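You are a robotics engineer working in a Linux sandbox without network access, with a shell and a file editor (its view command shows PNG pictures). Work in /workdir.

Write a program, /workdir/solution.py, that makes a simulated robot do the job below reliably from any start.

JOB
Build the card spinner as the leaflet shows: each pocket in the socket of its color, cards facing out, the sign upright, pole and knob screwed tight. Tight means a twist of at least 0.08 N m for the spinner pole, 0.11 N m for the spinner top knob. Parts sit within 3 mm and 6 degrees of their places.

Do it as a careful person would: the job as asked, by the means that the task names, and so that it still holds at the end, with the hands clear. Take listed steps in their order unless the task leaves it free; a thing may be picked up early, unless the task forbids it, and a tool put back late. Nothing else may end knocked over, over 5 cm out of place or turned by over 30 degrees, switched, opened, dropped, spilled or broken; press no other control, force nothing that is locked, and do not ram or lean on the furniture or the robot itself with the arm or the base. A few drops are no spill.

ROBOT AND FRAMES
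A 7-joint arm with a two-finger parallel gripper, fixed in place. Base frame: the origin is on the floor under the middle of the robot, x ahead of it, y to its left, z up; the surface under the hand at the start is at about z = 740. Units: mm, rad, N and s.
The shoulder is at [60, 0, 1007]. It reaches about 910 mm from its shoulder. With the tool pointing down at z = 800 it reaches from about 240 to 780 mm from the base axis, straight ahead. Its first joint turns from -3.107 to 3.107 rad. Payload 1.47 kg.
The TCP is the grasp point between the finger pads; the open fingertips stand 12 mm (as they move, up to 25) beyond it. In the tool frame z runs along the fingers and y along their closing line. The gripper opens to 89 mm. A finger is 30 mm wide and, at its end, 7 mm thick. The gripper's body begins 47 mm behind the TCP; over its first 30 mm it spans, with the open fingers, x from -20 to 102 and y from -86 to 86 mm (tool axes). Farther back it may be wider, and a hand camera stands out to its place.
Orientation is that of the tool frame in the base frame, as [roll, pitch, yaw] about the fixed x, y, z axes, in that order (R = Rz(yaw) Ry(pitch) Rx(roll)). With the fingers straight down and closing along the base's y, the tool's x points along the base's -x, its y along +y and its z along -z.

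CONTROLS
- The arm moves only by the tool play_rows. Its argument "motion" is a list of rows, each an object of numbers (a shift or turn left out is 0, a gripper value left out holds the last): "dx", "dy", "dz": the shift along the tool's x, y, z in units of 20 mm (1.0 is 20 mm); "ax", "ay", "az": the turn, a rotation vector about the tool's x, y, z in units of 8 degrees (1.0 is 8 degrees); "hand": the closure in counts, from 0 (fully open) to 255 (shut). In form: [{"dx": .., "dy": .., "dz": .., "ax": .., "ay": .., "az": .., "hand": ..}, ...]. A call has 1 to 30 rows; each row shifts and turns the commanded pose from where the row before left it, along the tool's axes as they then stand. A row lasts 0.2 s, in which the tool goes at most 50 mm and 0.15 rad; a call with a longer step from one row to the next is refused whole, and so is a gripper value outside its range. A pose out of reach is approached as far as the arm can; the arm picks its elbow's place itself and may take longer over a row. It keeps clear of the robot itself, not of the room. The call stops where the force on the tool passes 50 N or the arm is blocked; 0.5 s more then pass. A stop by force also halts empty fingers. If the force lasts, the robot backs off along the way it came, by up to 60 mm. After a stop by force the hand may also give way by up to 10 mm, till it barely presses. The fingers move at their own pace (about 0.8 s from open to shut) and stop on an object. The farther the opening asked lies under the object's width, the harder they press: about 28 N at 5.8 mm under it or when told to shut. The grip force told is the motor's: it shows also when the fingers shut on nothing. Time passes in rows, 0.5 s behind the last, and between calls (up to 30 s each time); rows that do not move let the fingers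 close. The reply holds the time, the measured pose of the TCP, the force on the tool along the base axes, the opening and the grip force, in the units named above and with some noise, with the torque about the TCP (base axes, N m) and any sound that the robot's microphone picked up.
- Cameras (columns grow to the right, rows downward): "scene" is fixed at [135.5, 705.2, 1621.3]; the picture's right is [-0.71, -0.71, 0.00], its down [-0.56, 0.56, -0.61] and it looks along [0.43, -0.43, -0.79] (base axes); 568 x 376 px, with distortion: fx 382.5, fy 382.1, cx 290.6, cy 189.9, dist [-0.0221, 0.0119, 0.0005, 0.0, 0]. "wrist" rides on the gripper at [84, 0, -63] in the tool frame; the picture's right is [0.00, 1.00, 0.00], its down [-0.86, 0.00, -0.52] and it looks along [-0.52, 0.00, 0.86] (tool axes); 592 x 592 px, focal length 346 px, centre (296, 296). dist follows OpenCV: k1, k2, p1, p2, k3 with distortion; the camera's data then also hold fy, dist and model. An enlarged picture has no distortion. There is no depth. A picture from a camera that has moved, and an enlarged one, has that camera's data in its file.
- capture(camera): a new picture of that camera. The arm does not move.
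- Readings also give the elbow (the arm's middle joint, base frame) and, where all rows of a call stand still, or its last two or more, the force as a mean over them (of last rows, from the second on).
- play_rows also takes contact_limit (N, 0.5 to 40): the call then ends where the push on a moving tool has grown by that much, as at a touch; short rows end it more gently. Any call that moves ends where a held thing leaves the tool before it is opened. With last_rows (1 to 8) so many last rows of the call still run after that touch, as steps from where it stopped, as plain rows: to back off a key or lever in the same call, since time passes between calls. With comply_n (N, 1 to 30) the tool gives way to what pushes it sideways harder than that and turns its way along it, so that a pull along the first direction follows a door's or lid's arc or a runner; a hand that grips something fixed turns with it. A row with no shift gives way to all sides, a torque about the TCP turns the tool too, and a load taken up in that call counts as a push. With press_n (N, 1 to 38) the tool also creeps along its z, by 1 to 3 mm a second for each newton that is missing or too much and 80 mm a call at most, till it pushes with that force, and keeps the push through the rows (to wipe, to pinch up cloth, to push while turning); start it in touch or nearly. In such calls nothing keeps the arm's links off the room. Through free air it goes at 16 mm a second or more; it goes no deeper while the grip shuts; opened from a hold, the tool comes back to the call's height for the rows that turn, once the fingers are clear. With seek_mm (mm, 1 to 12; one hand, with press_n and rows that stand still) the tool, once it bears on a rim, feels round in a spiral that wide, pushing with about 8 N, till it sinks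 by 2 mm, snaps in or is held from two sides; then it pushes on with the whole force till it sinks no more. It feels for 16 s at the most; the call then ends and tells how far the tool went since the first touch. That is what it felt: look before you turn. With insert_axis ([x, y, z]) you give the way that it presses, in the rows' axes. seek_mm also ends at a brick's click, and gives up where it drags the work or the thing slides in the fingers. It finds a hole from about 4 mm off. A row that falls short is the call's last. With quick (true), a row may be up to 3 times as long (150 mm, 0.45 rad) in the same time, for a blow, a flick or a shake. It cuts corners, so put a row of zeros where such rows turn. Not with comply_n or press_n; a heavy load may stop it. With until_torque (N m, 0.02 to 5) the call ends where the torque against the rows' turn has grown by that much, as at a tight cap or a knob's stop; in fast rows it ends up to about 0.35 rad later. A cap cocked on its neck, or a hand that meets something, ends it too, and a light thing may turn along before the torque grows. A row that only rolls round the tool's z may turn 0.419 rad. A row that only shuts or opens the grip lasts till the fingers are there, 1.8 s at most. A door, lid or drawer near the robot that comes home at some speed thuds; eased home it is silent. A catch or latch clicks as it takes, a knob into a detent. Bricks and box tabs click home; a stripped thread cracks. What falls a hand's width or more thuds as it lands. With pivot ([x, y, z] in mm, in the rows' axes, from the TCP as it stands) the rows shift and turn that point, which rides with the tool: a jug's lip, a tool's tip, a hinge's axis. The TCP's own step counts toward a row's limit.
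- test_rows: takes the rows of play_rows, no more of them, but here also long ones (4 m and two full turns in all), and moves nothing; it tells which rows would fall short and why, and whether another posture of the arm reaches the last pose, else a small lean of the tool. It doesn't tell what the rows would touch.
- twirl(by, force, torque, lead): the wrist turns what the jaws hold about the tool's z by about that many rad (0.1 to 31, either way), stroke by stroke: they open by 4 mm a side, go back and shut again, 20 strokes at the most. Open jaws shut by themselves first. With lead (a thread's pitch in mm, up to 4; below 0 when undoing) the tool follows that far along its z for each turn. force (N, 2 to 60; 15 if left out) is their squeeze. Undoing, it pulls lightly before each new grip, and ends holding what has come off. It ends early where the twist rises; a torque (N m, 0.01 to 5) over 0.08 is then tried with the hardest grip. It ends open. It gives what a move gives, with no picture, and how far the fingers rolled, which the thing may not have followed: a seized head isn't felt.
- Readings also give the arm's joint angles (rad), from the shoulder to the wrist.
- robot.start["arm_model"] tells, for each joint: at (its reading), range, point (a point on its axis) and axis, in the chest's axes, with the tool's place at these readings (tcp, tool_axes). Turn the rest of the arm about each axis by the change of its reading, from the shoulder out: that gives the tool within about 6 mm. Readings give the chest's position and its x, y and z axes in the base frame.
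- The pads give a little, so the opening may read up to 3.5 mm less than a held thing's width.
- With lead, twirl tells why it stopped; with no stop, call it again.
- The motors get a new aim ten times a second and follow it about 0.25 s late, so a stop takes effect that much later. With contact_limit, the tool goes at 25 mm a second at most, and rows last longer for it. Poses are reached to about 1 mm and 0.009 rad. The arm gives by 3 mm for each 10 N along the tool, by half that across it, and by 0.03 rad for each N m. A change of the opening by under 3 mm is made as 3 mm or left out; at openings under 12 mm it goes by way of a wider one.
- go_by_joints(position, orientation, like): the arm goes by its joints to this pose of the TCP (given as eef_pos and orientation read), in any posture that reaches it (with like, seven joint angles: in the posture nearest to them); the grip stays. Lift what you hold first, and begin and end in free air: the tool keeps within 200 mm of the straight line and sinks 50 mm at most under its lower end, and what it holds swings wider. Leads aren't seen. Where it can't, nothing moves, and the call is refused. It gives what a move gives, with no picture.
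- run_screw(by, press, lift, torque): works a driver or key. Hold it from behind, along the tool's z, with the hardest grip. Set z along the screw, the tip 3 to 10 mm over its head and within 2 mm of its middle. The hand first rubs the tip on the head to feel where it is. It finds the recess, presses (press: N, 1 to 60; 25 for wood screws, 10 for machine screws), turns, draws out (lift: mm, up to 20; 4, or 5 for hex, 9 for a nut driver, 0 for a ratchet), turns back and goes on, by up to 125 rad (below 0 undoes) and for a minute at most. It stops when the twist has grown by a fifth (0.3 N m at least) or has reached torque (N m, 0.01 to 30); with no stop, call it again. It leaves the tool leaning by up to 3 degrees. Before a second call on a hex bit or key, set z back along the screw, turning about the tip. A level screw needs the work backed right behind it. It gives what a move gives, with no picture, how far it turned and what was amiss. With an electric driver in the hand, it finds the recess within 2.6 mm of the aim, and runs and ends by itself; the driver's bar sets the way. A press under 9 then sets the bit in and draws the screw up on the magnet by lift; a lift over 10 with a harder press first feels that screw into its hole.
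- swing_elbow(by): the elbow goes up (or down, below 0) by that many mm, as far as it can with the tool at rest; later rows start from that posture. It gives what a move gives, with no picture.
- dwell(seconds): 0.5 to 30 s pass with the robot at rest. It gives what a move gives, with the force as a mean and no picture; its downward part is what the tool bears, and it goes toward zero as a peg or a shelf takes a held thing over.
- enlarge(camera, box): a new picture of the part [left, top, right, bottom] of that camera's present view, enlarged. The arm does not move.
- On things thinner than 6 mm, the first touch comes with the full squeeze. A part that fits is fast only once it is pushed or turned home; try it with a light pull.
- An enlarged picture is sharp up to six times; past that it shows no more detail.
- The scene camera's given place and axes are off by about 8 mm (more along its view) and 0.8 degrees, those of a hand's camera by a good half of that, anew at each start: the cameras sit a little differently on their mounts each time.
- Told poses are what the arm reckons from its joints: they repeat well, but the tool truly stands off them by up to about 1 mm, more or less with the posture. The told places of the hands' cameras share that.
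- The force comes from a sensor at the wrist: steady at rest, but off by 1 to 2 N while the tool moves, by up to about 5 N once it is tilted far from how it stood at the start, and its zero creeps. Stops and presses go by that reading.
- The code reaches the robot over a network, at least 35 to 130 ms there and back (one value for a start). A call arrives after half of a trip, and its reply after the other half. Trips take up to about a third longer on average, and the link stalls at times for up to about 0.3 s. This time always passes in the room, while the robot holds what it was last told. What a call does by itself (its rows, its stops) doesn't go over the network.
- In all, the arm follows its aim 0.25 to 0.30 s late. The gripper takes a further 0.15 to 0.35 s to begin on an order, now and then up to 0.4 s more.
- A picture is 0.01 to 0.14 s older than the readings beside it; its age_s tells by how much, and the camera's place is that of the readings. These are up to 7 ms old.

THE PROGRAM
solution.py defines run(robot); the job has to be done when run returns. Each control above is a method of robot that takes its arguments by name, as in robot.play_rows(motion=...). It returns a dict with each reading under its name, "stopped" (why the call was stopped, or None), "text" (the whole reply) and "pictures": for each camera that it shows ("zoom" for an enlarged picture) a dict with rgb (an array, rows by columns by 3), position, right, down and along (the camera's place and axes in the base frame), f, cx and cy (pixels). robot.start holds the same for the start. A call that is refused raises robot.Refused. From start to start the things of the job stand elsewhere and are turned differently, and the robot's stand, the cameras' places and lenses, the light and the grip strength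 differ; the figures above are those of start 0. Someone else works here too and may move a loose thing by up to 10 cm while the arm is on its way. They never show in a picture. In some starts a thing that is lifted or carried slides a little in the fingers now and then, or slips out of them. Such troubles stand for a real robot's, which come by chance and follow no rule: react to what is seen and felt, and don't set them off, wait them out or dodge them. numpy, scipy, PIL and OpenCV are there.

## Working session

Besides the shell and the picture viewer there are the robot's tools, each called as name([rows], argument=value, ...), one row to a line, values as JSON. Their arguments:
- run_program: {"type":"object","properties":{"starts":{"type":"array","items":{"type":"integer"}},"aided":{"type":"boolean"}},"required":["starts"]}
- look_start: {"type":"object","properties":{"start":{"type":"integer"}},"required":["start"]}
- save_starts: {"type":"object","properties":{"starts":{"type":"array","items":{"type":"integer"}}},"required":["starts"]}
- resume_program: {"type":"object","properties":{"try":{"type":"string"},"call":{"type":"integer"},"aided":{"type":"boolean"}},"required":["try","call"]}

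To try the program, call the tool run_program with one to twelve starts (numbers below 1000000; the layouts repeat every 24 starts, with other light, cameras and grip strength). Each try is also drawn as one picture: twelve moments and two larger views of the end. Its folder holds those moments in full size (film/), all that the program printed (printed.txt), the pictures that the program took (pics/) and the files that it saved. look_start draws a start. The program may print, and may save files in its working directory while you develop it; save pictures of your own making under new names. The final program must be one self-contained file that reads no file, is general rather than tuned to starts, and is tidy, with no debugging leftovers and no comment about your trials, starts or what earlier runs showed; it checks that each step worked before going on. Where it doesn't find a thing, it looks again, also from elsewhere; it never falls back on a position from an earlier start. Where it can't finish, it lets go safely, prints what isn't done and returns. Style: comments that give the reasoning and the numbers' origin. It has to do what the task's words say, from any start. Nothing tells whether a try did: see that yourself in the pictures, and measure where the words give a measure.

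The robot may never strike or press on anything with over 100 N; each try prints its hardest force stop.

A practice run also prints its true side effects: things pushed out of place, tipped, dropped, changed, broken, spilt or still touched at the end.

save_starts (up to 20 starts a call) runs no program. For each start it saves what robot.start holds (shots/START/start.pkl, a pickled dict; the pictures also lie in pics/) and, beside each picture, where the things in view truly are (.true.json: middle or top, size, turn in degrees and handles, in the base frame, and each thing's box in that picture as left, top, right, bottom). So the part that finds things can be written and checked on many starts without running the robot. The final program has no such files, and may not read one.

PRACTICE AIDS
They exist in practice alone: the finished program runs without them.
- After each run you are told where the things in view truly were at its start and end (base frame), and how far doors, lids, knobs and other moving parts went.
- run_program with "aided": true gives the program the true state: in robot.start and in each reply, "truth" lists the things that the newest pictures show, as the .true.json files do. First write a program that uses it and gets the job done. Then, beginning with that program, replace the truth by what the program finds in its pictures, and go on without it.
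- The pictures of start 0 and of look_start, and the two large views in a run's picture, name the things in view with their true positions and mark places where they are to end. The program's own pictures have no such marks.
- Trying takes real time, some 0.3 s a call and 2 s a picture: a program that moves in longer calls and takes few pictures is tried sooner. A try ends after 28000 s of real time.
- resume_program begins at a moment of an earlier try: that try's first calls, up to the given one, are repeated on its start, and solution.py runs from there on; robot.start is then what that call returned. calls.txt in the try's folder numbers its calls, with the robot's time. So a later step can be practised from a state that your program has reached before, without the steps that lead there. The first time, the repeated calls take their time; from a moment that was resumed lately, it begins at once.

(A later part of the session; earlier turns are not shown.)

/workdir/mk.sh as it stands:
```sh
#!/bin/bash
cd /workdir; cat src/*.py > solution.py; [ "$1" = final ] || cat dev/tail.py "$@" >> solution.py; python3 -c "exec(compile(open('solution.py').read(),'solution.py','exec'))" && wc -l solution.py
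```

```bash
cd /workdir && ./mk.sh && wc -l src/*.py solution.py && cat src/a_head.py src/b_arm.py
```

```text
1826 solution.py
    69 src/a_head.py
   179 src/b_arm.py
   277 src/c_solids.py
   178 src/d_view.py
   117 src/e_fit.py
   254 src/f_bench.py
   211 src/g_plan.py
   450 src/h_job.py
  1826 solution.py
  3561 total
"""Builds the card spinner in the leaflet's order: foot, bearing ring, turntable, brass collar,
pole (screwed), four card pockets, sign plate, sign drum, top knob (screwed).

Units are mm, rad and N. A pose is a pair (position, rotation matrix) in the base frame.
"""
import dataclasses
import functools
import itertools

import cv2
import numpy as np
from scipy import ndimage
from scipy.optimize import least_squares
from scipy.spatial import ConvexHull
from scipy.spatial.transform import Rotation

UP = np.array([0.0, 0.0, 1.0])


class Setback(Exception):
    """A step went wrong in a way that a new look and a new attempt may mend."""


# ---------------------------------------------------------------- geometry

def unit(v):
    return v / (np.linalg.norm(v, axis=-1, keepdims=True) + 1e-12)


def wrap(angle):
    return (angle + np.pi) % (2 * np.pi) - np.pi


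def turn(vector):
    """The rotation matrix of a rotation vector."""
    return cv2.Rodrigues(np.asarray(vector, float))[0]


def turn_of(matrix):
    return Rotation.from_matrix(matrix).as_rotvec()


def about_z(angle):
    return turn([0, 0, angle])


def heading(v):
    return np.arctan2(v[1], v[0])


def angle_between(a, b):
    return np.arccos(np.clip(unit(a) @ unit(b), -1, 1))


def swing(a, b):
    """The least rotation that takes direction a to direction b."""
    axis = np.cross(a, b)
    if np.linalg.norm(axis) < 1e-9:
        axis = np.cross(a, [0.6, 0.8, 0.0])
    return turn(unit(axis) * angle_between(a, b))


def hand_axes(yaw, lean=0.0):
    """Tool axes with a level closing line and the camera on the side of heading yaw.

    With lean 0 the fingers point straight down; a lean above 0 swings them toward yaw.
    """
    return about_z(yaw) @ np.diag([1.0, -1.0, -1.0]) @ turn([0, lean, 0])


# ---------------------------------------------------------------- the arm

# Link sizes, from robot.start["arm_model"]. A kink is the angle between a link's roll axis and the
# line from joint to joint. The TCP is 247 along and 76 across the tool from the wrist's centre.
SHOULDER_AHEAD, UPPER_ARM, FOREARM = 60.0, 297.7, 351.2
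UPPER_ARM_KINK, FOREARM_KINK = 0.177, 0.2225
TOOL_ALONG, TOOL_ACROSS = 247.0, 76.0
LONGEST_STRETCH = UPPER_ARM + FOREARM - 5
LINK_RADIUS = 60.0
FULL_OPENING = 89.0


def finger_reach(opening):
    """How far the fingertips stand beyond the TCP: they swing on 55 mm links (felt on the mat)."""
    return 25.3 - 55 + np.sqrt(55 ** 2 - ((opening - 19) / 2) ** 2)


def counts(opening):
    return float(np.clip(255 * (1 - opening / FULL_OPENING), 0, 255))


class Arm:
    """Absolute moves: short ones by rows, long ones by the joints, which keeps the elbow up."""

    def __init__(self, robot):
        self.robot, self.model = robot, robot.start["arm_model"]
        self.chest = np.array(robot.start["chest position"])
        self.shoulder = self.chest + [SHOULDER_AHEAD, 0, 0]
        self.read(robot.start)
        self.forget_aim()

    def read(self, reply):
        self.reply = reply
        self.p = np.array(reply["eef_pos"], float)
        self.R = Rotation.from_euler("xyz", reply["orientation"]).as_matrix()
        self.joints = np.array(reply["joint angles"])
        self.force = np.array(reply["contact_force"], float)
        self.opening = reply["opening"]
        return reply

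    def forget_aim(self):
        """Rows add to the robot's commanded pose, which a stop sets to about the measured one."""
        self.aim_p, self.aim_R = self.p.copy(), self.R.copy()

    def pose_at(self, joints):
        p, R = np.array(self.model["tcp"]), np.array(self.model["tool_axes"]).T
        for k in reversed(range(7)):
            turned = turn(unit(np.array(self.model["axis"][k])) * (joints[k] - self.model["at"][k]))
            p, R = self.model["point"][k] + turned @ (p - self.model["point"][k]), turned @ R
        return self.chest + p, R

    def posture(self, p, R):
        """With the elbow straight up: the seven joint angles, the wrist's centre and the elbow."""
        z = R[:, 2]
        base = p - TOOL_ALONG * z - self.shoulder
        across = unit(base * [1, 1, 0] - z * (base[:2] @ z[:2]))
        for _ in range(8):
            wrist = base - TOOL_ACROSS * across
            stretch = np.sqrt(wrist @ wrist)
            span = min(max(stretch, 100), UPPER_ARM + FOREARM - 0.01)
            out, rise = unit(wrist * [1, 1, 0]), np.arcsin(wrist[2] / stretch)
            at_wrist = np.arccos((span ** 2 + FOREARM ** 2 - UPPER_ARM ** 2) / (2 * span * FOREARM))
            slope = rise - at_wrist - FOREARM_KINK
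            forearm = out * np.cos(slope) + UP * np.sin(slope)
            across = unit(forearm - z * (forearm @ z))
        upper = rise + np.arcsin(min(np.sin(at_wrist) * FOREARM / UPPER_ARM, 1))
        side, bend = np.cross(UP, out), unit(np.cross(forearm, z))
        lift = np.pi / 2 - upper - UPPER_ARM_KINK
        joints = np.array([heading(out), lift, 0.0, np.pi / 2 - slope - lift,
                           np.arctan2(np.cross(side, bend) @ forearm, side @ bend), angle_between(forearm, z),
                           np.arctan2(np.cross(across, R[:, 0]) @ z, across @ R[:, 0])])
        return joints, self.shoulder + wrist, self.shoulder + UPPER_ARM * (out * np.cos(upper) + UP * np.sin(upper))

    def stretch(self, p, R):
        return np.linalg.norm(self.posture(p, R)[1] - self.shoulder)

    def strain(self, p, R):
        """A cost that grows toward full stretch, a straight wrist and the last joint's stops (3.05)."""
        q, wrist, _ = self.posture(p, R)
        stretch = np.linalg.norm(wrist - self.shoulder)
        if not (230 < stretch < LONGEST_STRETCH and 0.25 < q[5] < 2.6 and abs(q[4]) < 1.7):
            return np.inf
        return ((max(stretch - 615, 0) / 25) ** 2 + 0.3 * q[4] ** 2 + 2 * max(0.5 - q[5], 0)
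                + 0.08 * q[6] ** 2 + 3 * max(abs(q[6]) - 2.7, 0))

    def outward(self, p):
        return heading(p - self.shoulder)

    def within_reach(self, p, R):
        """The position, drawn in toward the shoulder as far as it has to be."""
        for _ in range(6):
            excess = self.stretch(p, R) - LONGEST_STRETCH
            if excess <= 0:
                break
            p = p - (excess + 1) * unit((p - self.shoulder) * [1, 1, 0])
        return p

    def line(self, start, end, step=35.0):
        """Poses on the straight way between two poses, eased in and out."""
        shift, twist = end[0] - start[0], turn_of(end[1] @ start[1].T)
        steps = max(np.linalg.norm(shift) / step, np.linalg.norm(twist) / 0.1)
        t = np.linspace(0, 1, int(steps) + 2)[1:]
        t = t - 0.2 * np.sin(2 * np.pi * t) / (2 * np.pi)
        return [(start[0] + k * shift, turn(k * twist) @ start[1]) for k in t]

    def arc(self, *poses):
        """Joint angles, 0.06 rad apart, on the joints' straight way through the poses."""
        stops = [self.posture(*pose)[0] for pose in poses]
        roll = self.joints[6]
        for k, joints in enumerate(stops):
            # A small swing of the elbow gives the last joint 0.2 more than its range, and saves it a full turn.
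            nearest = roll + wrap(joints[6] - roll)
            roll = joints[6] = nearest if abs(nearest) < 3.25 or k == 0 else joints[6]
        return np.concatenate([np.linspace(a, b, int(abs(b - a).max() / 0.06) + 2) for a, b in zip(stops, stops[1:])])

    def play(self, poses, opening=None, **options):
        """Runs through the poses. Returns why it stopped, or None."""
        steps, (last_p, last_R) = [], (self.aim_p, self.aim_R)
        for p, R in poses:
            shift, twist = p - last_p, turn_of(R @ last_R.T)
            n = int(max(np.linalg.norm(shift) / 48, np.linalg.norm(twist) / 0.14)) + 1
            steps += [(last_p + shift * k / n, turn(twist * k / n) @ last_R) for k in range(1, n + 1)]
            last_p, last_R = p, R
        for first in range(0, len(steps), 30):
            rows = []
            for p, R in steps[first:first + 30]:
                shift = self.aim_R.T @ (p - self.aim_p) / 20
                twist = turn_of(self.aim_R.T @ R) / np.radians(8)
                rows.append(dict(zip(("dx", "dy", "dz", "ax", "ay", "az"), map(float, (*shift, *twist)))))
                if opening is not None:
                    rows[-1]["hand"] = counts(opening)
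                self.aim_p, self.aim_R = p, R
            reply = self.read(self.robot.play_rows(motion=rows, **options))
            if reply["stopped"] or "press_n" in options or "out of reach" in reply["text"]:
                self.forget_aim()
                return reply["stopped"] or ("out of reach" if "out of reach" in reply["text"] else None)
        return None

    def do(self, control, **arguments):
        """Calls a control that moves the arm by itself."""
        reply = self.read(getattr(self.robot, control)(**arguments))
        self.forget_aim()
        return reply

    def sweep(self, p, R):
        """Follows arc() in stages that are too short to stray from it. Returns why it stopped, or None."""
        way = self.arc((self.p, self.R), (p, R))
        stages = int(max(abs(way[-1] - way[0]).max() / 1.8, np.linalg.norm(p - self.p) / 350)) + 1
        for joints in np.linspace(way[0], way[-1], stages + 1)[1:]:
            pose = (p, R) if (joints == way[-1]).all() else self.pose_at(joints)
            try:
                stopped = self.do("go_by_joints", position=pose[0].tolist(), like=np.clip(joints, -3, 3).tolist(),
                                  orientation=Rotation.from_matrix(pose[1]).as_euler("xyz").tolist())["stopped"]
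            except self.robot.Refused:
                stopped = self.move(*pose)
            if stopped:
                return stopped
            self.aim_p, self.aim_R = pose
        return None

    def move(self, p, R=None, step=35.0, **options):
        end = np.array(p, float), self.aim_R if R is None else R
        return self.play(self.line((self.aim_p, self.aim_R), end, step), **options)

    def rest(self, rows=1, **options):
        return self.play([(self.aim_p, self.aim_R)] * rows, **options)

    def set_fingers(self, opening):
        self.rest(opening=opening)

    def settle(self, p, R, within=0.35, tries=3):
        """Nudges the aim till the measured pose is on the spot: the joints have some 0.7 mm of play."""
        for _ in range(tries):
            miss, twist = p - self.p, turn_of(R @ self.R.T)
            if np.linalg.norm(miss[:2]) < within and abs(miss[2]) < 0.8 and np.linalg.norm(twist) < 0.006:
                break
            self.move(self.aim_p + miss, turn(0.7 * twist) @ self.aim_R)
```

```bash
cd /workdir && cat src/h_job.py
```

```text
# ---------------------------------------------------------------- the job

ATTEMPTS = 6
PITCH = 1.25         # of both threads (M8)
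FOOT_REACH = 640.0   # farther from the shoulder, the hand can't stand upright over the far socket


class Builder:
    def __init__(self, robot):
        self.robot, self.arm = robot, Arm(robot)
        self.mount, self.tint = np.zeros(6), None
        self.part = self.in_hand = None  # what the hand holds, and its pose in the tool's frame
        first = self.view_of(robot.start)
        self.bench = Bench(find_mat([first]))
        self.planner = Planner(self.arm, self.bench)
        self.first_view = first

    # ---- looking

    def view_of(self, reply):
        return View(reply["pictures"]["wrist"], hand_at(self.arm.p, self.arm.R, self.arm.opening)[:2], self.mount)

    def look(self):
        self.arm.rest()  # the arm follows late, and a picture may be older than its readings
        view = self.view_of(self.robot.capture(camera="wrist"))
        if self.tint is not None:
            self.judge_grey(view)
        return view

    def judge_grey(self, view):
        """The colour cast stays as it is, but each picture is exposed anew: the mat is the reference."""
        spots = self.bench.mat.to_world(block(np.arange(-190, 200, 20), np.arange(-390, 400, 20), [0]))
        spots = spots[view.sees(spots, self.bench.things())]
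        light = sample(view.log, view.project(spots)[None]) if len(spots) > 20 else view.log
        view.grey = self.tint + np.median(light.mean(-1))

    def overview(self, y):
        """A picture straight down from 390 above the mat, which shows its whole depth."""
        eye = self.bench.mat.to_world(np.array([-80, y, 390]))
        out = self.arm.outward(eye)
        R = hand_axes(out + 0.6 * wrap(heading(self.bench.mat.R[:, 0]) - out), CAMERA_TILT)
        self.travel(eye - R @ CAMERA, R)
        return self.look()

    def overviews(self):
        return [self.overview(y) for y in (-260, 0, 260)]

    def look_around(self, point, turns=(-1.1, 1.1), height=160):
        """Pictures of a place from several sides, with the hand's shadow beside it."""
        views = []
        for yaw in self.arm.outward(point) + np.array(turns):
            R = hand_axes(yaw)
            for rise in range(height, 400, 20):
                p = self.arm.within_reach(point + 50 * R[:, 0] + rise * UP, R)
                if self.planner.room(p, R, self.arm.opening, self.bench.things()) > 25:
                    self.travel(p, R)
                    views.append(self.look())
                    break
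        return views

    def get_bearings(self):
        """Finds the mat and, from its grid, how the camera truly sits; then finds the parts."""
        arm, bench = self.arm, self.bench
        home = bench.mat.to_world(np.array([-130, 0, 300]))
        arm.move(home)
        arm.sweep(home, hand_axes(arm.outward(home), 0.3))
        wide = [self.overview(0)]
        bench.mat = find_mat([self.first_view, *wide])
        wide += [self.overview(-260), self.overview(260)]
        bench.mat = find_mat(wide)
        close = []
        for y in (110, -30, 230):
            spot = bench.mat.to_world(np.array([-50, y, 185]))
            for yaw, lean in ((2, 0), (0, -0.4), (-2, 0), (0, 0.4)):
                self.travel(spot, hand_axes(arm.outward(spot) + yaw, lean))
                close.append(self.look())
            self.mount, height, _, share = calibrate(wide + close)
            if share > 0.65:
                break
        else:
            raise Setback("the camera can't be calibrated on the mat's grid")
        for view in wide:
            view.remount(self.mount)
        mat = find_mat(wide)
        mat.p[2] = height
        bench.mat = fit(mat, wide, [], np.array([15, 15, 0.01, 1e-5, 1e-5, 0.003]), spreads=(10, 8, 6, 4, 3, 2, 1.5))
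        self.tint = np.mean([view.grey - view.grey.mean() for view in wide], 0)
        # The large parts come first, so that they are known to hide the small ones.
        for part in (FOOT, TURNTABLE, *POCKETS, HOLDER, RING, DRUM, PLATE, COLLAR, KNOB):
            if not bench.locate(part, wide):
                bench.missing.add(part)

    def examine(self, part, point):
        """Looks closely at a place and tries the part there in every stance."""
        return self.bench.locate(part, self.look_around(point), point, 60)

    def find(self, part):
        """Looks for a part all over the table, and then from more sides where it may be hidden."""
        bench = self.bench
        last = bench.loose.pop(part, None)
        bench.missing.discard(part)
        for score, thing in bench.search(part, self.overviews())[:3]:
            if score > 0.6 and self.examine(part, thing.middle):
                return True
        for thing in filter(None, (last, bench.spinner)):
            if bench.locate(part, self.look_around(thing.middle, (-2.2, 0, 2.2), 200), thing.middle, 220):
                return True
        return False

    # ---- moving

    def travel(self, p, R):
        """Goes up, across and down."""
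        arm = self.arm
        stops = self.planner.route(p, R, self.in_hand, self.part)
        for k, (at, axes) in enumerate([*stops, (arm.within_reach(p, R), R)]):
            way, twist = np.linalg.norm(at - arm.aim_p), np.linalg.norm(turn_of(axes @ arm.aim_R.T))
            if way < 0.3 and twist < 0.003:
                continue
            across = 0 < k < len(stops) and (twist > 0.2 or np.linalg.norm((at - arm.aim_p)[:2]) > 100)
            stopped = arm.sweep(at, axes) if across else arm.move(at, axes)
            self.check_grip()
            if stopped and (stopped != "out of reach" or np.linalg.norm(arm.p - at) > 10):
                raise Setback("the arm stopped on its way: " + stopped)

    def rise(self, by):
        self.arm.move(self.arm.within_reach(self.arm.aim_p + by * UP, self.arm.aim_R), step=20)

    def lower(self, by, limit=4):
        """Feels its way straight down, till the push has grown by the limit (N)."""
        self.arm.move(self.arm.aim_p - by * UP, step=4, contact_limit=limit)
        self.check_grip()

    def poise(self, p, R):
        self.arm.move(p, R, step=15)
        self.arm.settle(p, R)

    # ---- taking

    @property
    def load(self):
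        return self.in_hand.carried_to(self.arm.p, self.arm.R)

    def check_grip(self):
        """The pads give, so the opening may read 3.5 under a part's width; much less means empty jaws."""
        if self.part and self.arm.opening < self.part.width - 6:
            self.bench.loose[self.part] = self.bench.set_down(self.load)
            self.bench.missing.add(self.part)
            self.part = self.in_hand = None
            raise Setback("it slipped out of the fingers")

    def goals(self, part, thing):
        """The lists of goals for a part, from the most useful down: its seat, upright, on its side."""
        if part is FOOT:
            yield [(0, Thing(part.shape, self.site(), about_z(yaw)), 0) for yaw in YAWS], False
            return
        yield self.planner.seats(part), True
        yield self.planner.parkings(part, thing.middle, [UPRIGHT]), False
        yield self.planner.parkings(part, thing.middle, part.lying), False

    def choose_grasp(self, part):
        for goals, is_seat in self.goals(part, self.bench.loose[part]):
            grasp = self.planner.transfer(part, goals, is_seat and part.twist > 0)
            if grasp:
                return grasp
        raise Setback("no grasp is free")

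    def approach(self, part):
        """Brings the hand over the part, looking twice on the way since it may be moved meanwhile."""
        arm, bench = self.arm, self.bench
        views, last = [], None
        for _ in range(10):
            for lost in sorted(bench.missing | {part} - {*bench.loose}, key=lambda lost: lost is part):
                if not self.find(lost) and lost is part:
                    raise Setback("it isn't to be seen")
                last = None
            p, R = self.choose_grasp(part)
            if not last or np.linalg.norm(p - last[0]) > 15 or np.linalg.norm(turn_of(R @ last[1].T)) > 0.3:
                views = []
            if len(views) == 2:
                return p, R
            last = p, R
            self.travel(p + (self.depth_of_grasp(part, p, R) + (45 if views else 140)) * UP, R)
            views.append(self.look())
            before = bench.loose[part]
            bench.review(views[-1])
            if np.linalg.norm(bench.loose[part].middle - before.middle) > 6:
                views = views[-1:]
            if part not in bench.missing and not bench.refine(part, views):
                bench.missing.add(part)
        raise Setback("it doesn't stay in place")

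    def depth_of_grasp(self, part, p, R):
        """How far the fingertips go below the part's top."""
        return self.bench.loose[part].heights[1] - hand_at(p, R, part.width)[0].heights[0]

    def take(self, part):
        arm = self.arm
        arm.set_fingers(wide_of(part, 8))
        p, R = self.approach(part)
        self.poise(p + (self.depth_of_grasp(part, p, R) + 5) * UP, R)
        self.lower(arm.p[2] - p[2], limit=5)
        if arm.p[2] - p[2] > 2.5:
            raise Setback("the fingers met something on the way down")
        arm.settle(p, R, within=0.6, tries=2)
        arm.set_fingers(0)
        arm.rest()
        if abs(arm.opening - part.width + 1) > 4:
            raise Setback("the fingers didn't close on it")
        # Closing has squared the part to the pads and centred it between them.
        held = held_as(part, self.bench.loose.pop(part), arm.p, arm.R)
        closing = held.R[:, 0] if part.socket is not None else unit(Y - held.R[:, 2] * held.R[1, 2])
        held = held.moved(rotation=swing(closing, np.sign(closing[1]) * Y))
        self.part, self.in_hand = part, held.moved(-held.to_world(np.mean(part.span) * UP)[1] * Y)
        # While it still stands, its height is known, so one picture tells the rest of the hold.
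        held = fit(self.load, [self.look()], [], np.array([1, 1, 0.1, 0.01, 0.01, 0.01]), spreads=WIDE)
        self.in_hand = held.seen_from(arm.p, arm.R)

    def check_hold(self):
        """Looks whether the part has slid down between the pads. Returns the picture."""
        view, load = self.look(), self.load
        self.check_grip()
        # The turntable, held by its round hub, may turn as well.
        turns = np.radians(np.arange(-20, 21, 4)) if self.part is TURNTABLE else [0]
        slides = np.outer(np.arange(-6, 45), -UP)
        slid = max((best_shift(load.moved(rotation=about_z(angle)), [view], [], slides) for angle in turns),
                   key=lambda found: found[0])[1]
        slid = fit(slid, [view], [], np.array([0.3, 0.3, 2, 0.02, 0.02, 0.03]), spreads=WIDE)
        firm = fit(load, [view], [], np.array([0.2, 0.2, 0.1, 0.01, 0.01, 0.005]))
        held = slid if likeness(slid, [view], []) > likeness(firm, [view], []) + 0.12 else firm
        self.in_hand = held.seen_from(self.arm.p, self.arm.R)
        view.hand = [*view.hand, held]
        return view

    # ---- putting

    def release(self):
        """Opens the hand and draws it up off the part, which is then loose."""
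        part, thing = self.part, self.load
        self.part = self.in_hand = None
        self.bench.loose[part] = thing
        self.arm.set_fingers(wide_of(part, 6))
        self.arm.rest()
        self.rise(max(self.depth_of_grasp(part, self.arm.p, self.arm.R), part.entry - part.seat) + 25)

    def put_down(self, goals):
        """Sets the held part on the mat. Returns False if none of the goals suits the hold."""
        # From above, the spot is seen to be free and the hold to be the same; else it is chosen anew.
        for look in (True, False):
            goal = self.planner.place(self.part, self.in_hand, goals)[1]
            if not goal:
                return False
            p, R = tool_for(self.in_hand, goal)
            self.travel(p + (45 if look else 25) * UP, R)
            if look:
                self.bench.review(self.check_hold())
        self.lower(35, limit=2.5)
        part = self.part
        self.release()
        self.bench.loose[part] = self.bench.levelled(part, self.bench.loose[part])
        return True

    def line_up(self, part):
        """Looks at the hold and the spinner from two heights. Returns the tool's pose for the seat, or None."""
        bench, views = self.bench, []
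        slide = part.entry - part.seat
        # The turntable hides the foot unless it is held aside; a pocket first stays above the others.
        for aside, gap in ((80 * (part is TURNTABLE), 55 if part.socket is None else 95), (0, 32), (0, 0)):
            goal = self.planner.place(part, self.in_hand, self.planner.seats(part))[1]
            if not goal:
                return None
            p, R = tool_for(self.in_hand, goal)
            if not gap:
                return p, R
            self.travel(p + (slide + gap) * UP - aside * unit(R[:, 0] * [1, 1, 0]), R)
            views.append(self.check_hold())
            if in_sight(bench.spinner, views[-1], []) > 0.15:
                if not bench.follow_spinner(views):
                    raise Setback("the spinner isn't where it was")
                bench.take_aim(part, views[-1])

    def above_seat(self):
        """How far the held part still is from its seat, or from the start of its thread."""
        return self.load.p[2] - self.bench.seat_of(self.part).p[2] - self.part.thread

    def push_home(self, part):
        """Lowers the part gently, then more firmly past a rim, then feeling round for the hole."""
        for limit, seek in ((4, False), (8, False), (4, True), (4, True)):
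            if seek:
                self.arm.rest(3, press_n=8, seek_mm=4, insert_axis=(-self.arm.R[2]).tolist())
            self.lower(self.above_seat() + 5, limit)
            if self.above_seat() > 1.5:
                self.check_hold()
            if self.above_seat() < 1.5:
                return self.above_seat() > -4
            if self.above_seat() > part.entry - part.seat + 3:
                break
        return False

    def start_thread(self):
        """Turns the part by a third of a turn about its own axis. Returns whether it then holds a light pull."""
        arm, axis = self.arm, self.load.p
        arm.play([(axis + about_z(-angle) @ (arm.aim_p - axis), about_z(-angle) @ arm.aim_R)
                  for angle in np.linspace(0, 2.1, 17)[1:]], press_n=4)
        start = arm.p
        arm.move(start + 5 * UP, step=1, contact_limit=6)
        self.check_grip()
        holds = arm.p[2] - start[2] < 3
        arm.move(arm.aim_p + (start - arm.p) * UP)
        return holds

    def insert(self, part):
        """Brings the part onto its seat, or into its thread. Returns False if the hold won't do."""
        slide = part.entry - part.seat
        for _ in range(2):
            seat = self.line_up(part)
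            if not seat:
                break
            self.poise(seat[0] + (slide + 10) * UP, seat[1])
            if self.push_home(part) and (not part.thread or self.start_thread()):
                return True
            self.rise(slide - self.above_seat() + 25)
            self.check_grip()
        return False

    def screw(self, part):
        """Takes hold anew on the part's axis and twirls it. Returns whether it came tight on its seat."""
        arm, thing = self.arm, self.load
        arm.set_fingers(wide_of(part, 6))
        thing = Thing(part.shape, thing.p, about_z(heading(thing.R[:, 0])))
        R = hand_axes(heading(arm.R[:, 1]) + np.pi / 2)
        self.poise(self.planner.pad_place(part, thing, R)[1], R)
        self.in_hand = thing.seen_from(arm.p, arm.R)
        for _ in range(5):
            turns = max(self.above_seat() + part.thread, 0) / PITCH + 1
            reply = arm.do("twirl", by=min(2 * np.pi * turns, 31), force=15, torque=part.twist, lead=PITCH)
            above = self.above_seat() + part.thread
            if "rose to the torque" in reply["text"] or above < -3:
                break
        return "rose to the torque" in reply["text"] and abs(above) < 3

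    def confirm(self, part):
        """Counts the part as built in if the pictures show it on its seat."""
        bench = self.bench
        bench.join(part)
        for pictures in (lambda: [self.look()], lambda: self.look_around(bench.seat_of(part).middle, height=120)):
            views = pictures()
            if bench.follow_spinner(views) and bench.is_seated(part, views):
                return
        bench.strike_off(part)
        raise Setback("it isn't seen on its seat")

    # ---- the steps

    def site(self):
        """The nearest place for the foot that is in reach and leaves room for the turntable."""
        bench, foot = self.bench, self.bench.loose[FOOT]
        spots = foot.p + lattice(X, Y, 200, 5)
        free = np.min([t.shape.distance(t.to_local(spots + 5 * UP)) - (95 if t.heights[1] > foot.p[2] + 22 else 76)
                       for t in bench.things(FOOT)], 0)
        reach = np.linalg.norm((spots - self.arm.shoulder)[:, :2], axis=1)
        on_mat = (abs(bench.mat.to_local(spots)[:, :2]) < [160, 350]).all(1)
        good = (free > 0) & on_mat & (reach > 330) & (reach < FOOT_REACH)
        return spots[np.argmin(np.linalg.norm(spots - foot.p, axis=1) + 1000 * ~good)]

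    def set_foot(self):
        """The spinner is built where the foot stands; it is only moved, just off the mat, if it has to be."""
        bench = self.bench
        if (FOOT not in bench.loose or FOOT in bench.missing) and not self.find(FOOT):
            raise Setback("it isn't to be seen")
        for _ in range(3):
            site = self.site()
            if np.linalg.norm(site - bench.loose[FOOT].p) < 8:
                break
            self.take(FOOT)
            self.rise(5)
            self.arm.move(self.arm.aim_p + (site - self.load.p) * [1, 1, 0], step=8)
            self.lower(8)
            self.release()
            if not bench.refine(FOOT, [self.look()]):
                bench.missing.add(FOOT)
                raise Setback("it isn't where it was put")
        bench.join(FOOT)

    def install(self, part):
        """Takes the part to its seat, by way of the mat as long as it can't be held the right way."""
        if part is FOOT:
            return self.set_foot()
        bench = self.bench
        if part in bench.loose and not bench.is_plain(part) and not self.examine(part, bench.loose[part].middle):
            bench.missing.add(part)
        for _ in range(5):
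            self.take(part)
            if self.insert(part):
                tight = not part.twist or self.screw(part)
                self.release()
                if not tight:
                    raise Setback("it didn't screw tight at its seat")
                return self.confirm(part)
            self.park()
        raise Setback("it can't be held the right way")

    def park(self):
        part, near = self.part, self.load.middle
        if not (self.put_down(self.planner.parkings(part, near, [UPRIGHT]))
                or self.put_down(self.planner.parkings(part, near, part.lying))
                or self.put_down(self.planner.let_downs(part, self.in_hand, near))):
            raise Setback("there is no place to put it down")

    def let_go(self):
        """After a setback: whatever is held goes back on the mat, and the open hand goes up."""
        arm = self.arm
        try:
            if self.part:
                self.park()
        except Setback:
            if self.part:
                self.lower(self.load.heights[0] - self.bench.mat.p[2] + 10)
                self.bench.missing.add(self.part)
                self.release()
        if arm.reply["finger_force"] > 5:
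            arm.set_fingers(min(arm.opening + 16, 85))
        self.rise(max(self.bench.mat.p[2] + 160 - arm.p[2], 30))

    def build(self):
        """Returns the parts that are not in place."""
        self.get_bearings()
        for part in STEPS:
            for _ in range(ATTEMPTS):
                try:
                    self.install(part)
                    break
                except Setback as why:
                    print(f"{part.name}: {why}")
                    self.let_go()
            else:
                break
        self.rise(100)
        return [part for part in STEPS if part not in self.bench.built]


def run(robot):
    try:
        undone = Builder(robot).build()
    except Setback as why:
        print("Nothing is built:", why)
        return
    print("Not done: " + ", ".join(part.name for part in undone) if undone else "The spinner is built.")
```

run_program(starts=[93,74,72,52], aided=true)

```text
start 93: the program ran to its end; ended at 1146 s after 753 calls; force stops 0; side effects: none; picture: runs/014_start93/film.png
truly, at the start (base frame, mm): spinner foot middle [749.0, 165.0, 783.0], turned -84.0 degrees; bearing ring middle [449.0, 224.0, 754.0], turned -168.0 degrees; spinner turntable middle [705.0, 382.0, 758.0], turned 115.0 degrees; brass collar middle [421.0, 506.0, 754.0], turned -30.0 degrees; red card pocket middle [709.0, -46.0, 791.0], turned -90.0 degrees; yellow card pocket middle [599.0, 8.0, 791.0], turned -90.0 degrees; green card pocket middle [710.0, -161.0, 791.0], turned -90.0 degrees; blue card pocket middle [600.0, -107.0, 791.0], turned -90.0 degrees; sign plate middle [529.0, 181.0, 753.0], turned 58.0 degrees; sign drum middle [674.0, 31.0, 766.0], turned 178.0 degrees; spinner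 pole middle [505.0, -168.0, 824.0], turned -90.0 degrees; spinner top knob middle [652.0, -207.0, 763.0], turned -148.0 degrees; grey project mat middle [612.0, 158.0, 744.0], turned -90.0 degrees
truly, at the end (base frame, mm): spinner foot middle [647.0, 142.0, 783.0], turned -60.0 degrees; spinner turntable middle [647.0, 143.0, 787.0], turned -59.0 degrees; brass collar middle [647.0, 142.0, 801.0], turned -149.0 degrees; red card pocket middle [856.0, 180.0, 758.0], turned 179.0 degrees; yellow card pocket middle [851.0, 306.0, 753.0], turned -113.0 degrees; green card pocket middle [726.0, -16.0, 759.0], turned 157.0 degrees; blue card pocket middle [634.0, 184.0, 827.0], turned -135.0 degrees; sign plate middle [647.0, 143.0, 882.0], turned 6.0 degrees; sign drum middle [647.0, 143.0, 904.0], turned 144.0 degrees; spinner pole middle [647.0, 142.0, 869.0], turned -54.0 degrees; spinner top knob middle [647.0, 142.0, 946.0], turned -78.0 degrees; grey project mat middle [612.0, 158.0, 744.0], turned -90.0 degrees
foot: it isn't where it was put
top knob: it slipped out of the fingers
top knob: it isn't to be seen
top knob: it isn't to be seen
top knob: it isn't to be seen
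top knob: it isn't to be seen
top knob: it isn't to be seen
Not done: top knob
calls 754 real 1218 cpu 141

start 74: the program ran to its end; ended at 939 s after 539 calls; force stops 0; side effects: none; picture: runs/014_start74/film.png
truly, at the start (base frame, mm): spinner foot middle [362.0, 349.0, 783.0], turned 138.0 degrees; bearing ring middle [117.0, 452.0, 754.0], turned -137.0 degrees; spinner turntable middle [264.0, 630.0, 758.0], turned 158.0 degrees; brass collar middle [42.0, 576.0, 754.0], turned 139.0 degrees; red card pocket middle [572.0, 307.0, 791.0], turned -44.0 degrees; yellow card pocket middle [456.0, 266.0, 791.0], turned -44.0 degrees; green card pocket middle [655.0, 227.0, 791.0], turned -44.0 degrees; blue card pocket middle [539.0, 186.0, 791.0], turned -44.0 degrees; sign plate middle [187.0, 287.0, 753.0], turned 58.0 degrees; sign drum middle [558.0, 422.0, 766.0], turned -129.0 degrees; spinner pole middle [516.0, 76.0, 824.0], turned -44.0 degrees; spinner top knob middle [443.0, 53.0, 763.0], turned 54.0 degrees; grey project mat middle [359.0, 381.0, 744.0], turned -44.0 degrees
truly, at the end (base frame, mm): spinner turntable middle [361.0, 349.0, 786.0], turned -176.0 degrees; red card pocket middle [357.0, 403.0, 824.0], turned -176.0 degrees; yellow card pocket middle [307.0, 345.0, 824.0], turned -86.0 degrees; green card pocket middle [365.0, 295.0, 824.0], turned 4.0 degrees; blue card pocket middle [416.0, 353.0, 824.0], turned 94.0 degrees; sign plate middle [361.0, 349.0, 882.0], turned -29.0 degrees; sign drum middle [361.0, 348.0, 904.0], turned -143.0 degrees; spinner top knob middle [361.0, 349.0, 939.0], turned 91.0 degrees; grey project mat middle [359.0, 381.0, 744.0], turned -44.0 degrees
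red pocket: it slipped out of the fingers
red pocket: it slipped out of the fingers
The spinner is built.
calls 540 real 1010 cpu 101

start 72: the program ran to its end; ended at 799 s after 447 calls; force stops 0; side effects: none; picture: runs/014_start72/film.png
truly, at the start (base frame, mm): spinner foot middle [612.0, 297.0, 783.0], turned -16.0 degrees; bearing ring middle [467.0, 129.0, 754.0], turned 180.0 degrees; spinner turntable middle [644.0, 594.0, 758.0], turned 9.0 degrees; brass collar middle [572.0, 421.0, 754.0], turned -29.0 degrees; red card pocket middle [672.0, 84.0, 791.0], turned -89.0 degrees; yellow card pocket middle [561.0, 137.0, 791.0], turned -89.0 degrees; green card pocket middle [675.0, -31.0, 791.0], turned -89.0 degrees; blue card pocket middle [563.0, 22.0, 791.0], turned -89.0 degrees; sign plate middle [422.0, 561.0, 753.0], turned -75.0 degrees; sign drum middle [448.0, 319.0, 766.0], turned 66.0 degrees; spinner pole middle [470.0, -40.0, 824.0], turned -89.0 degrees; spinner top knob middle [596.0, -105.0, 763.0], turned -18.0 degrees; pole peg holder middle [470.0, -40.0, 760.0], turned -89.0 degrees; grey project mat middle [573.0, 287.0, 744.0], turned -89.0 degrees
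truly, at the end (base frame, mm): spinner turntable middle [612.0, 297.0, 786.0], turned 74.0 degrees; red card pocket middle [664.0, 283.0, 824.0], turned 74.0 degrees; yellow card pocket middle [627.0, 349.0, 824.0], turned 164.0 degrees; green card pocket middle [559.0, 311.0, 824.0], turned -106.0 degrees; blue card pocket middle [597.0, 245.0, 824.0], turned -16.0 degrees; sign plate middle [612.0, 297.0, 882.0], turned -73.0 degrees; sign drum middle [612.0, 297.0, 904.0], turned 66.0 degrees; spinner top knob middle [612.0, 297.0, 939.0], turned -50.0 degrees; grey project mat middle [573.0, 287.0, 744.0], turned -89.0 degrees; card spinner leaflet middle [917.0, 255.0, 873.0], turned -91.0 degrees
The spinner is built.
calls 448 real 890 cpu 59

start 52: the program ran to its end; ended at 898 s after 545 calls; force stops 0; side effects: none; picture: runs/014_start52/film.png
truly, at the start (base frame, mm): spinner foot middle [664.0, 306.0, 783.0], turned 73.0 degrees; bearing ring middle [404.0, 375.0, 754.0], turned -37.0 degrees; spinner turntable middle [689.0, 513.0, 758.0], turned 103.0 degrees; brass collar middle [433.0, 303.0, 754.0], turned 39.0 degrees; red card pocket middle [667.0, 105.0, 791.0], turned -90.0 degrees; yellow card pocket middle [557.0, 160.0, 791.0], turned -90.0 degrees; green card pocket middle [667.0, -10.0, 791.0], turned -90.0 degrees; blue card pocket middle [557.0, 45.0, 791.0], turned -90.0 degrees; sign plate middle [486.0, 657.0, 753.0], turned 90.0 degrees; sign drum middle [454.0, 479.0, 766.0], turned -49.0 degrees; spinner pole middle [462.0, -15.0, 824.0], turned -90.0 degrees; spinner top knob middle [525.0, -111.0, 756.0], turned -102.0 degrees; pole peg holder middle [462.0, -15.0, 760.0], turned -90.0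 degrees
truly, at the end (base frame, mm): spinner turntable middle [633.0, 295.0, 786.0], turned 164.0 degrees; red card pocket middle [647.0, 348.0, 824.0], turned 164.0 degrees; yellow card pocket middle [581.0, 310.0, 824.0], turned -106.0 degrees; green card pocket middle [617.0, 243.0, 824.0], turned -16.0 degrees; blue card pocket middle [685.0, 280.0, 824.0], turned 74.0 degrees; sign plate middle [632.0, 295.0, 882.0], turned 86.0 degrees; sign drum middle [632.0, 295.0, 904.0], turned -56.0 degrees; spinner top knob middle [632.0, 295.0, 939.0], turned 149.0 degrees; grey project mat middle [572.0, 310.0, 744.0], turned -90.0 degrees; card spinner leaflet middle [905.0, 296.0, 873.0], turned -89.0 degrees
The spinner is built.
calls 546 real 965 cpu 79
```

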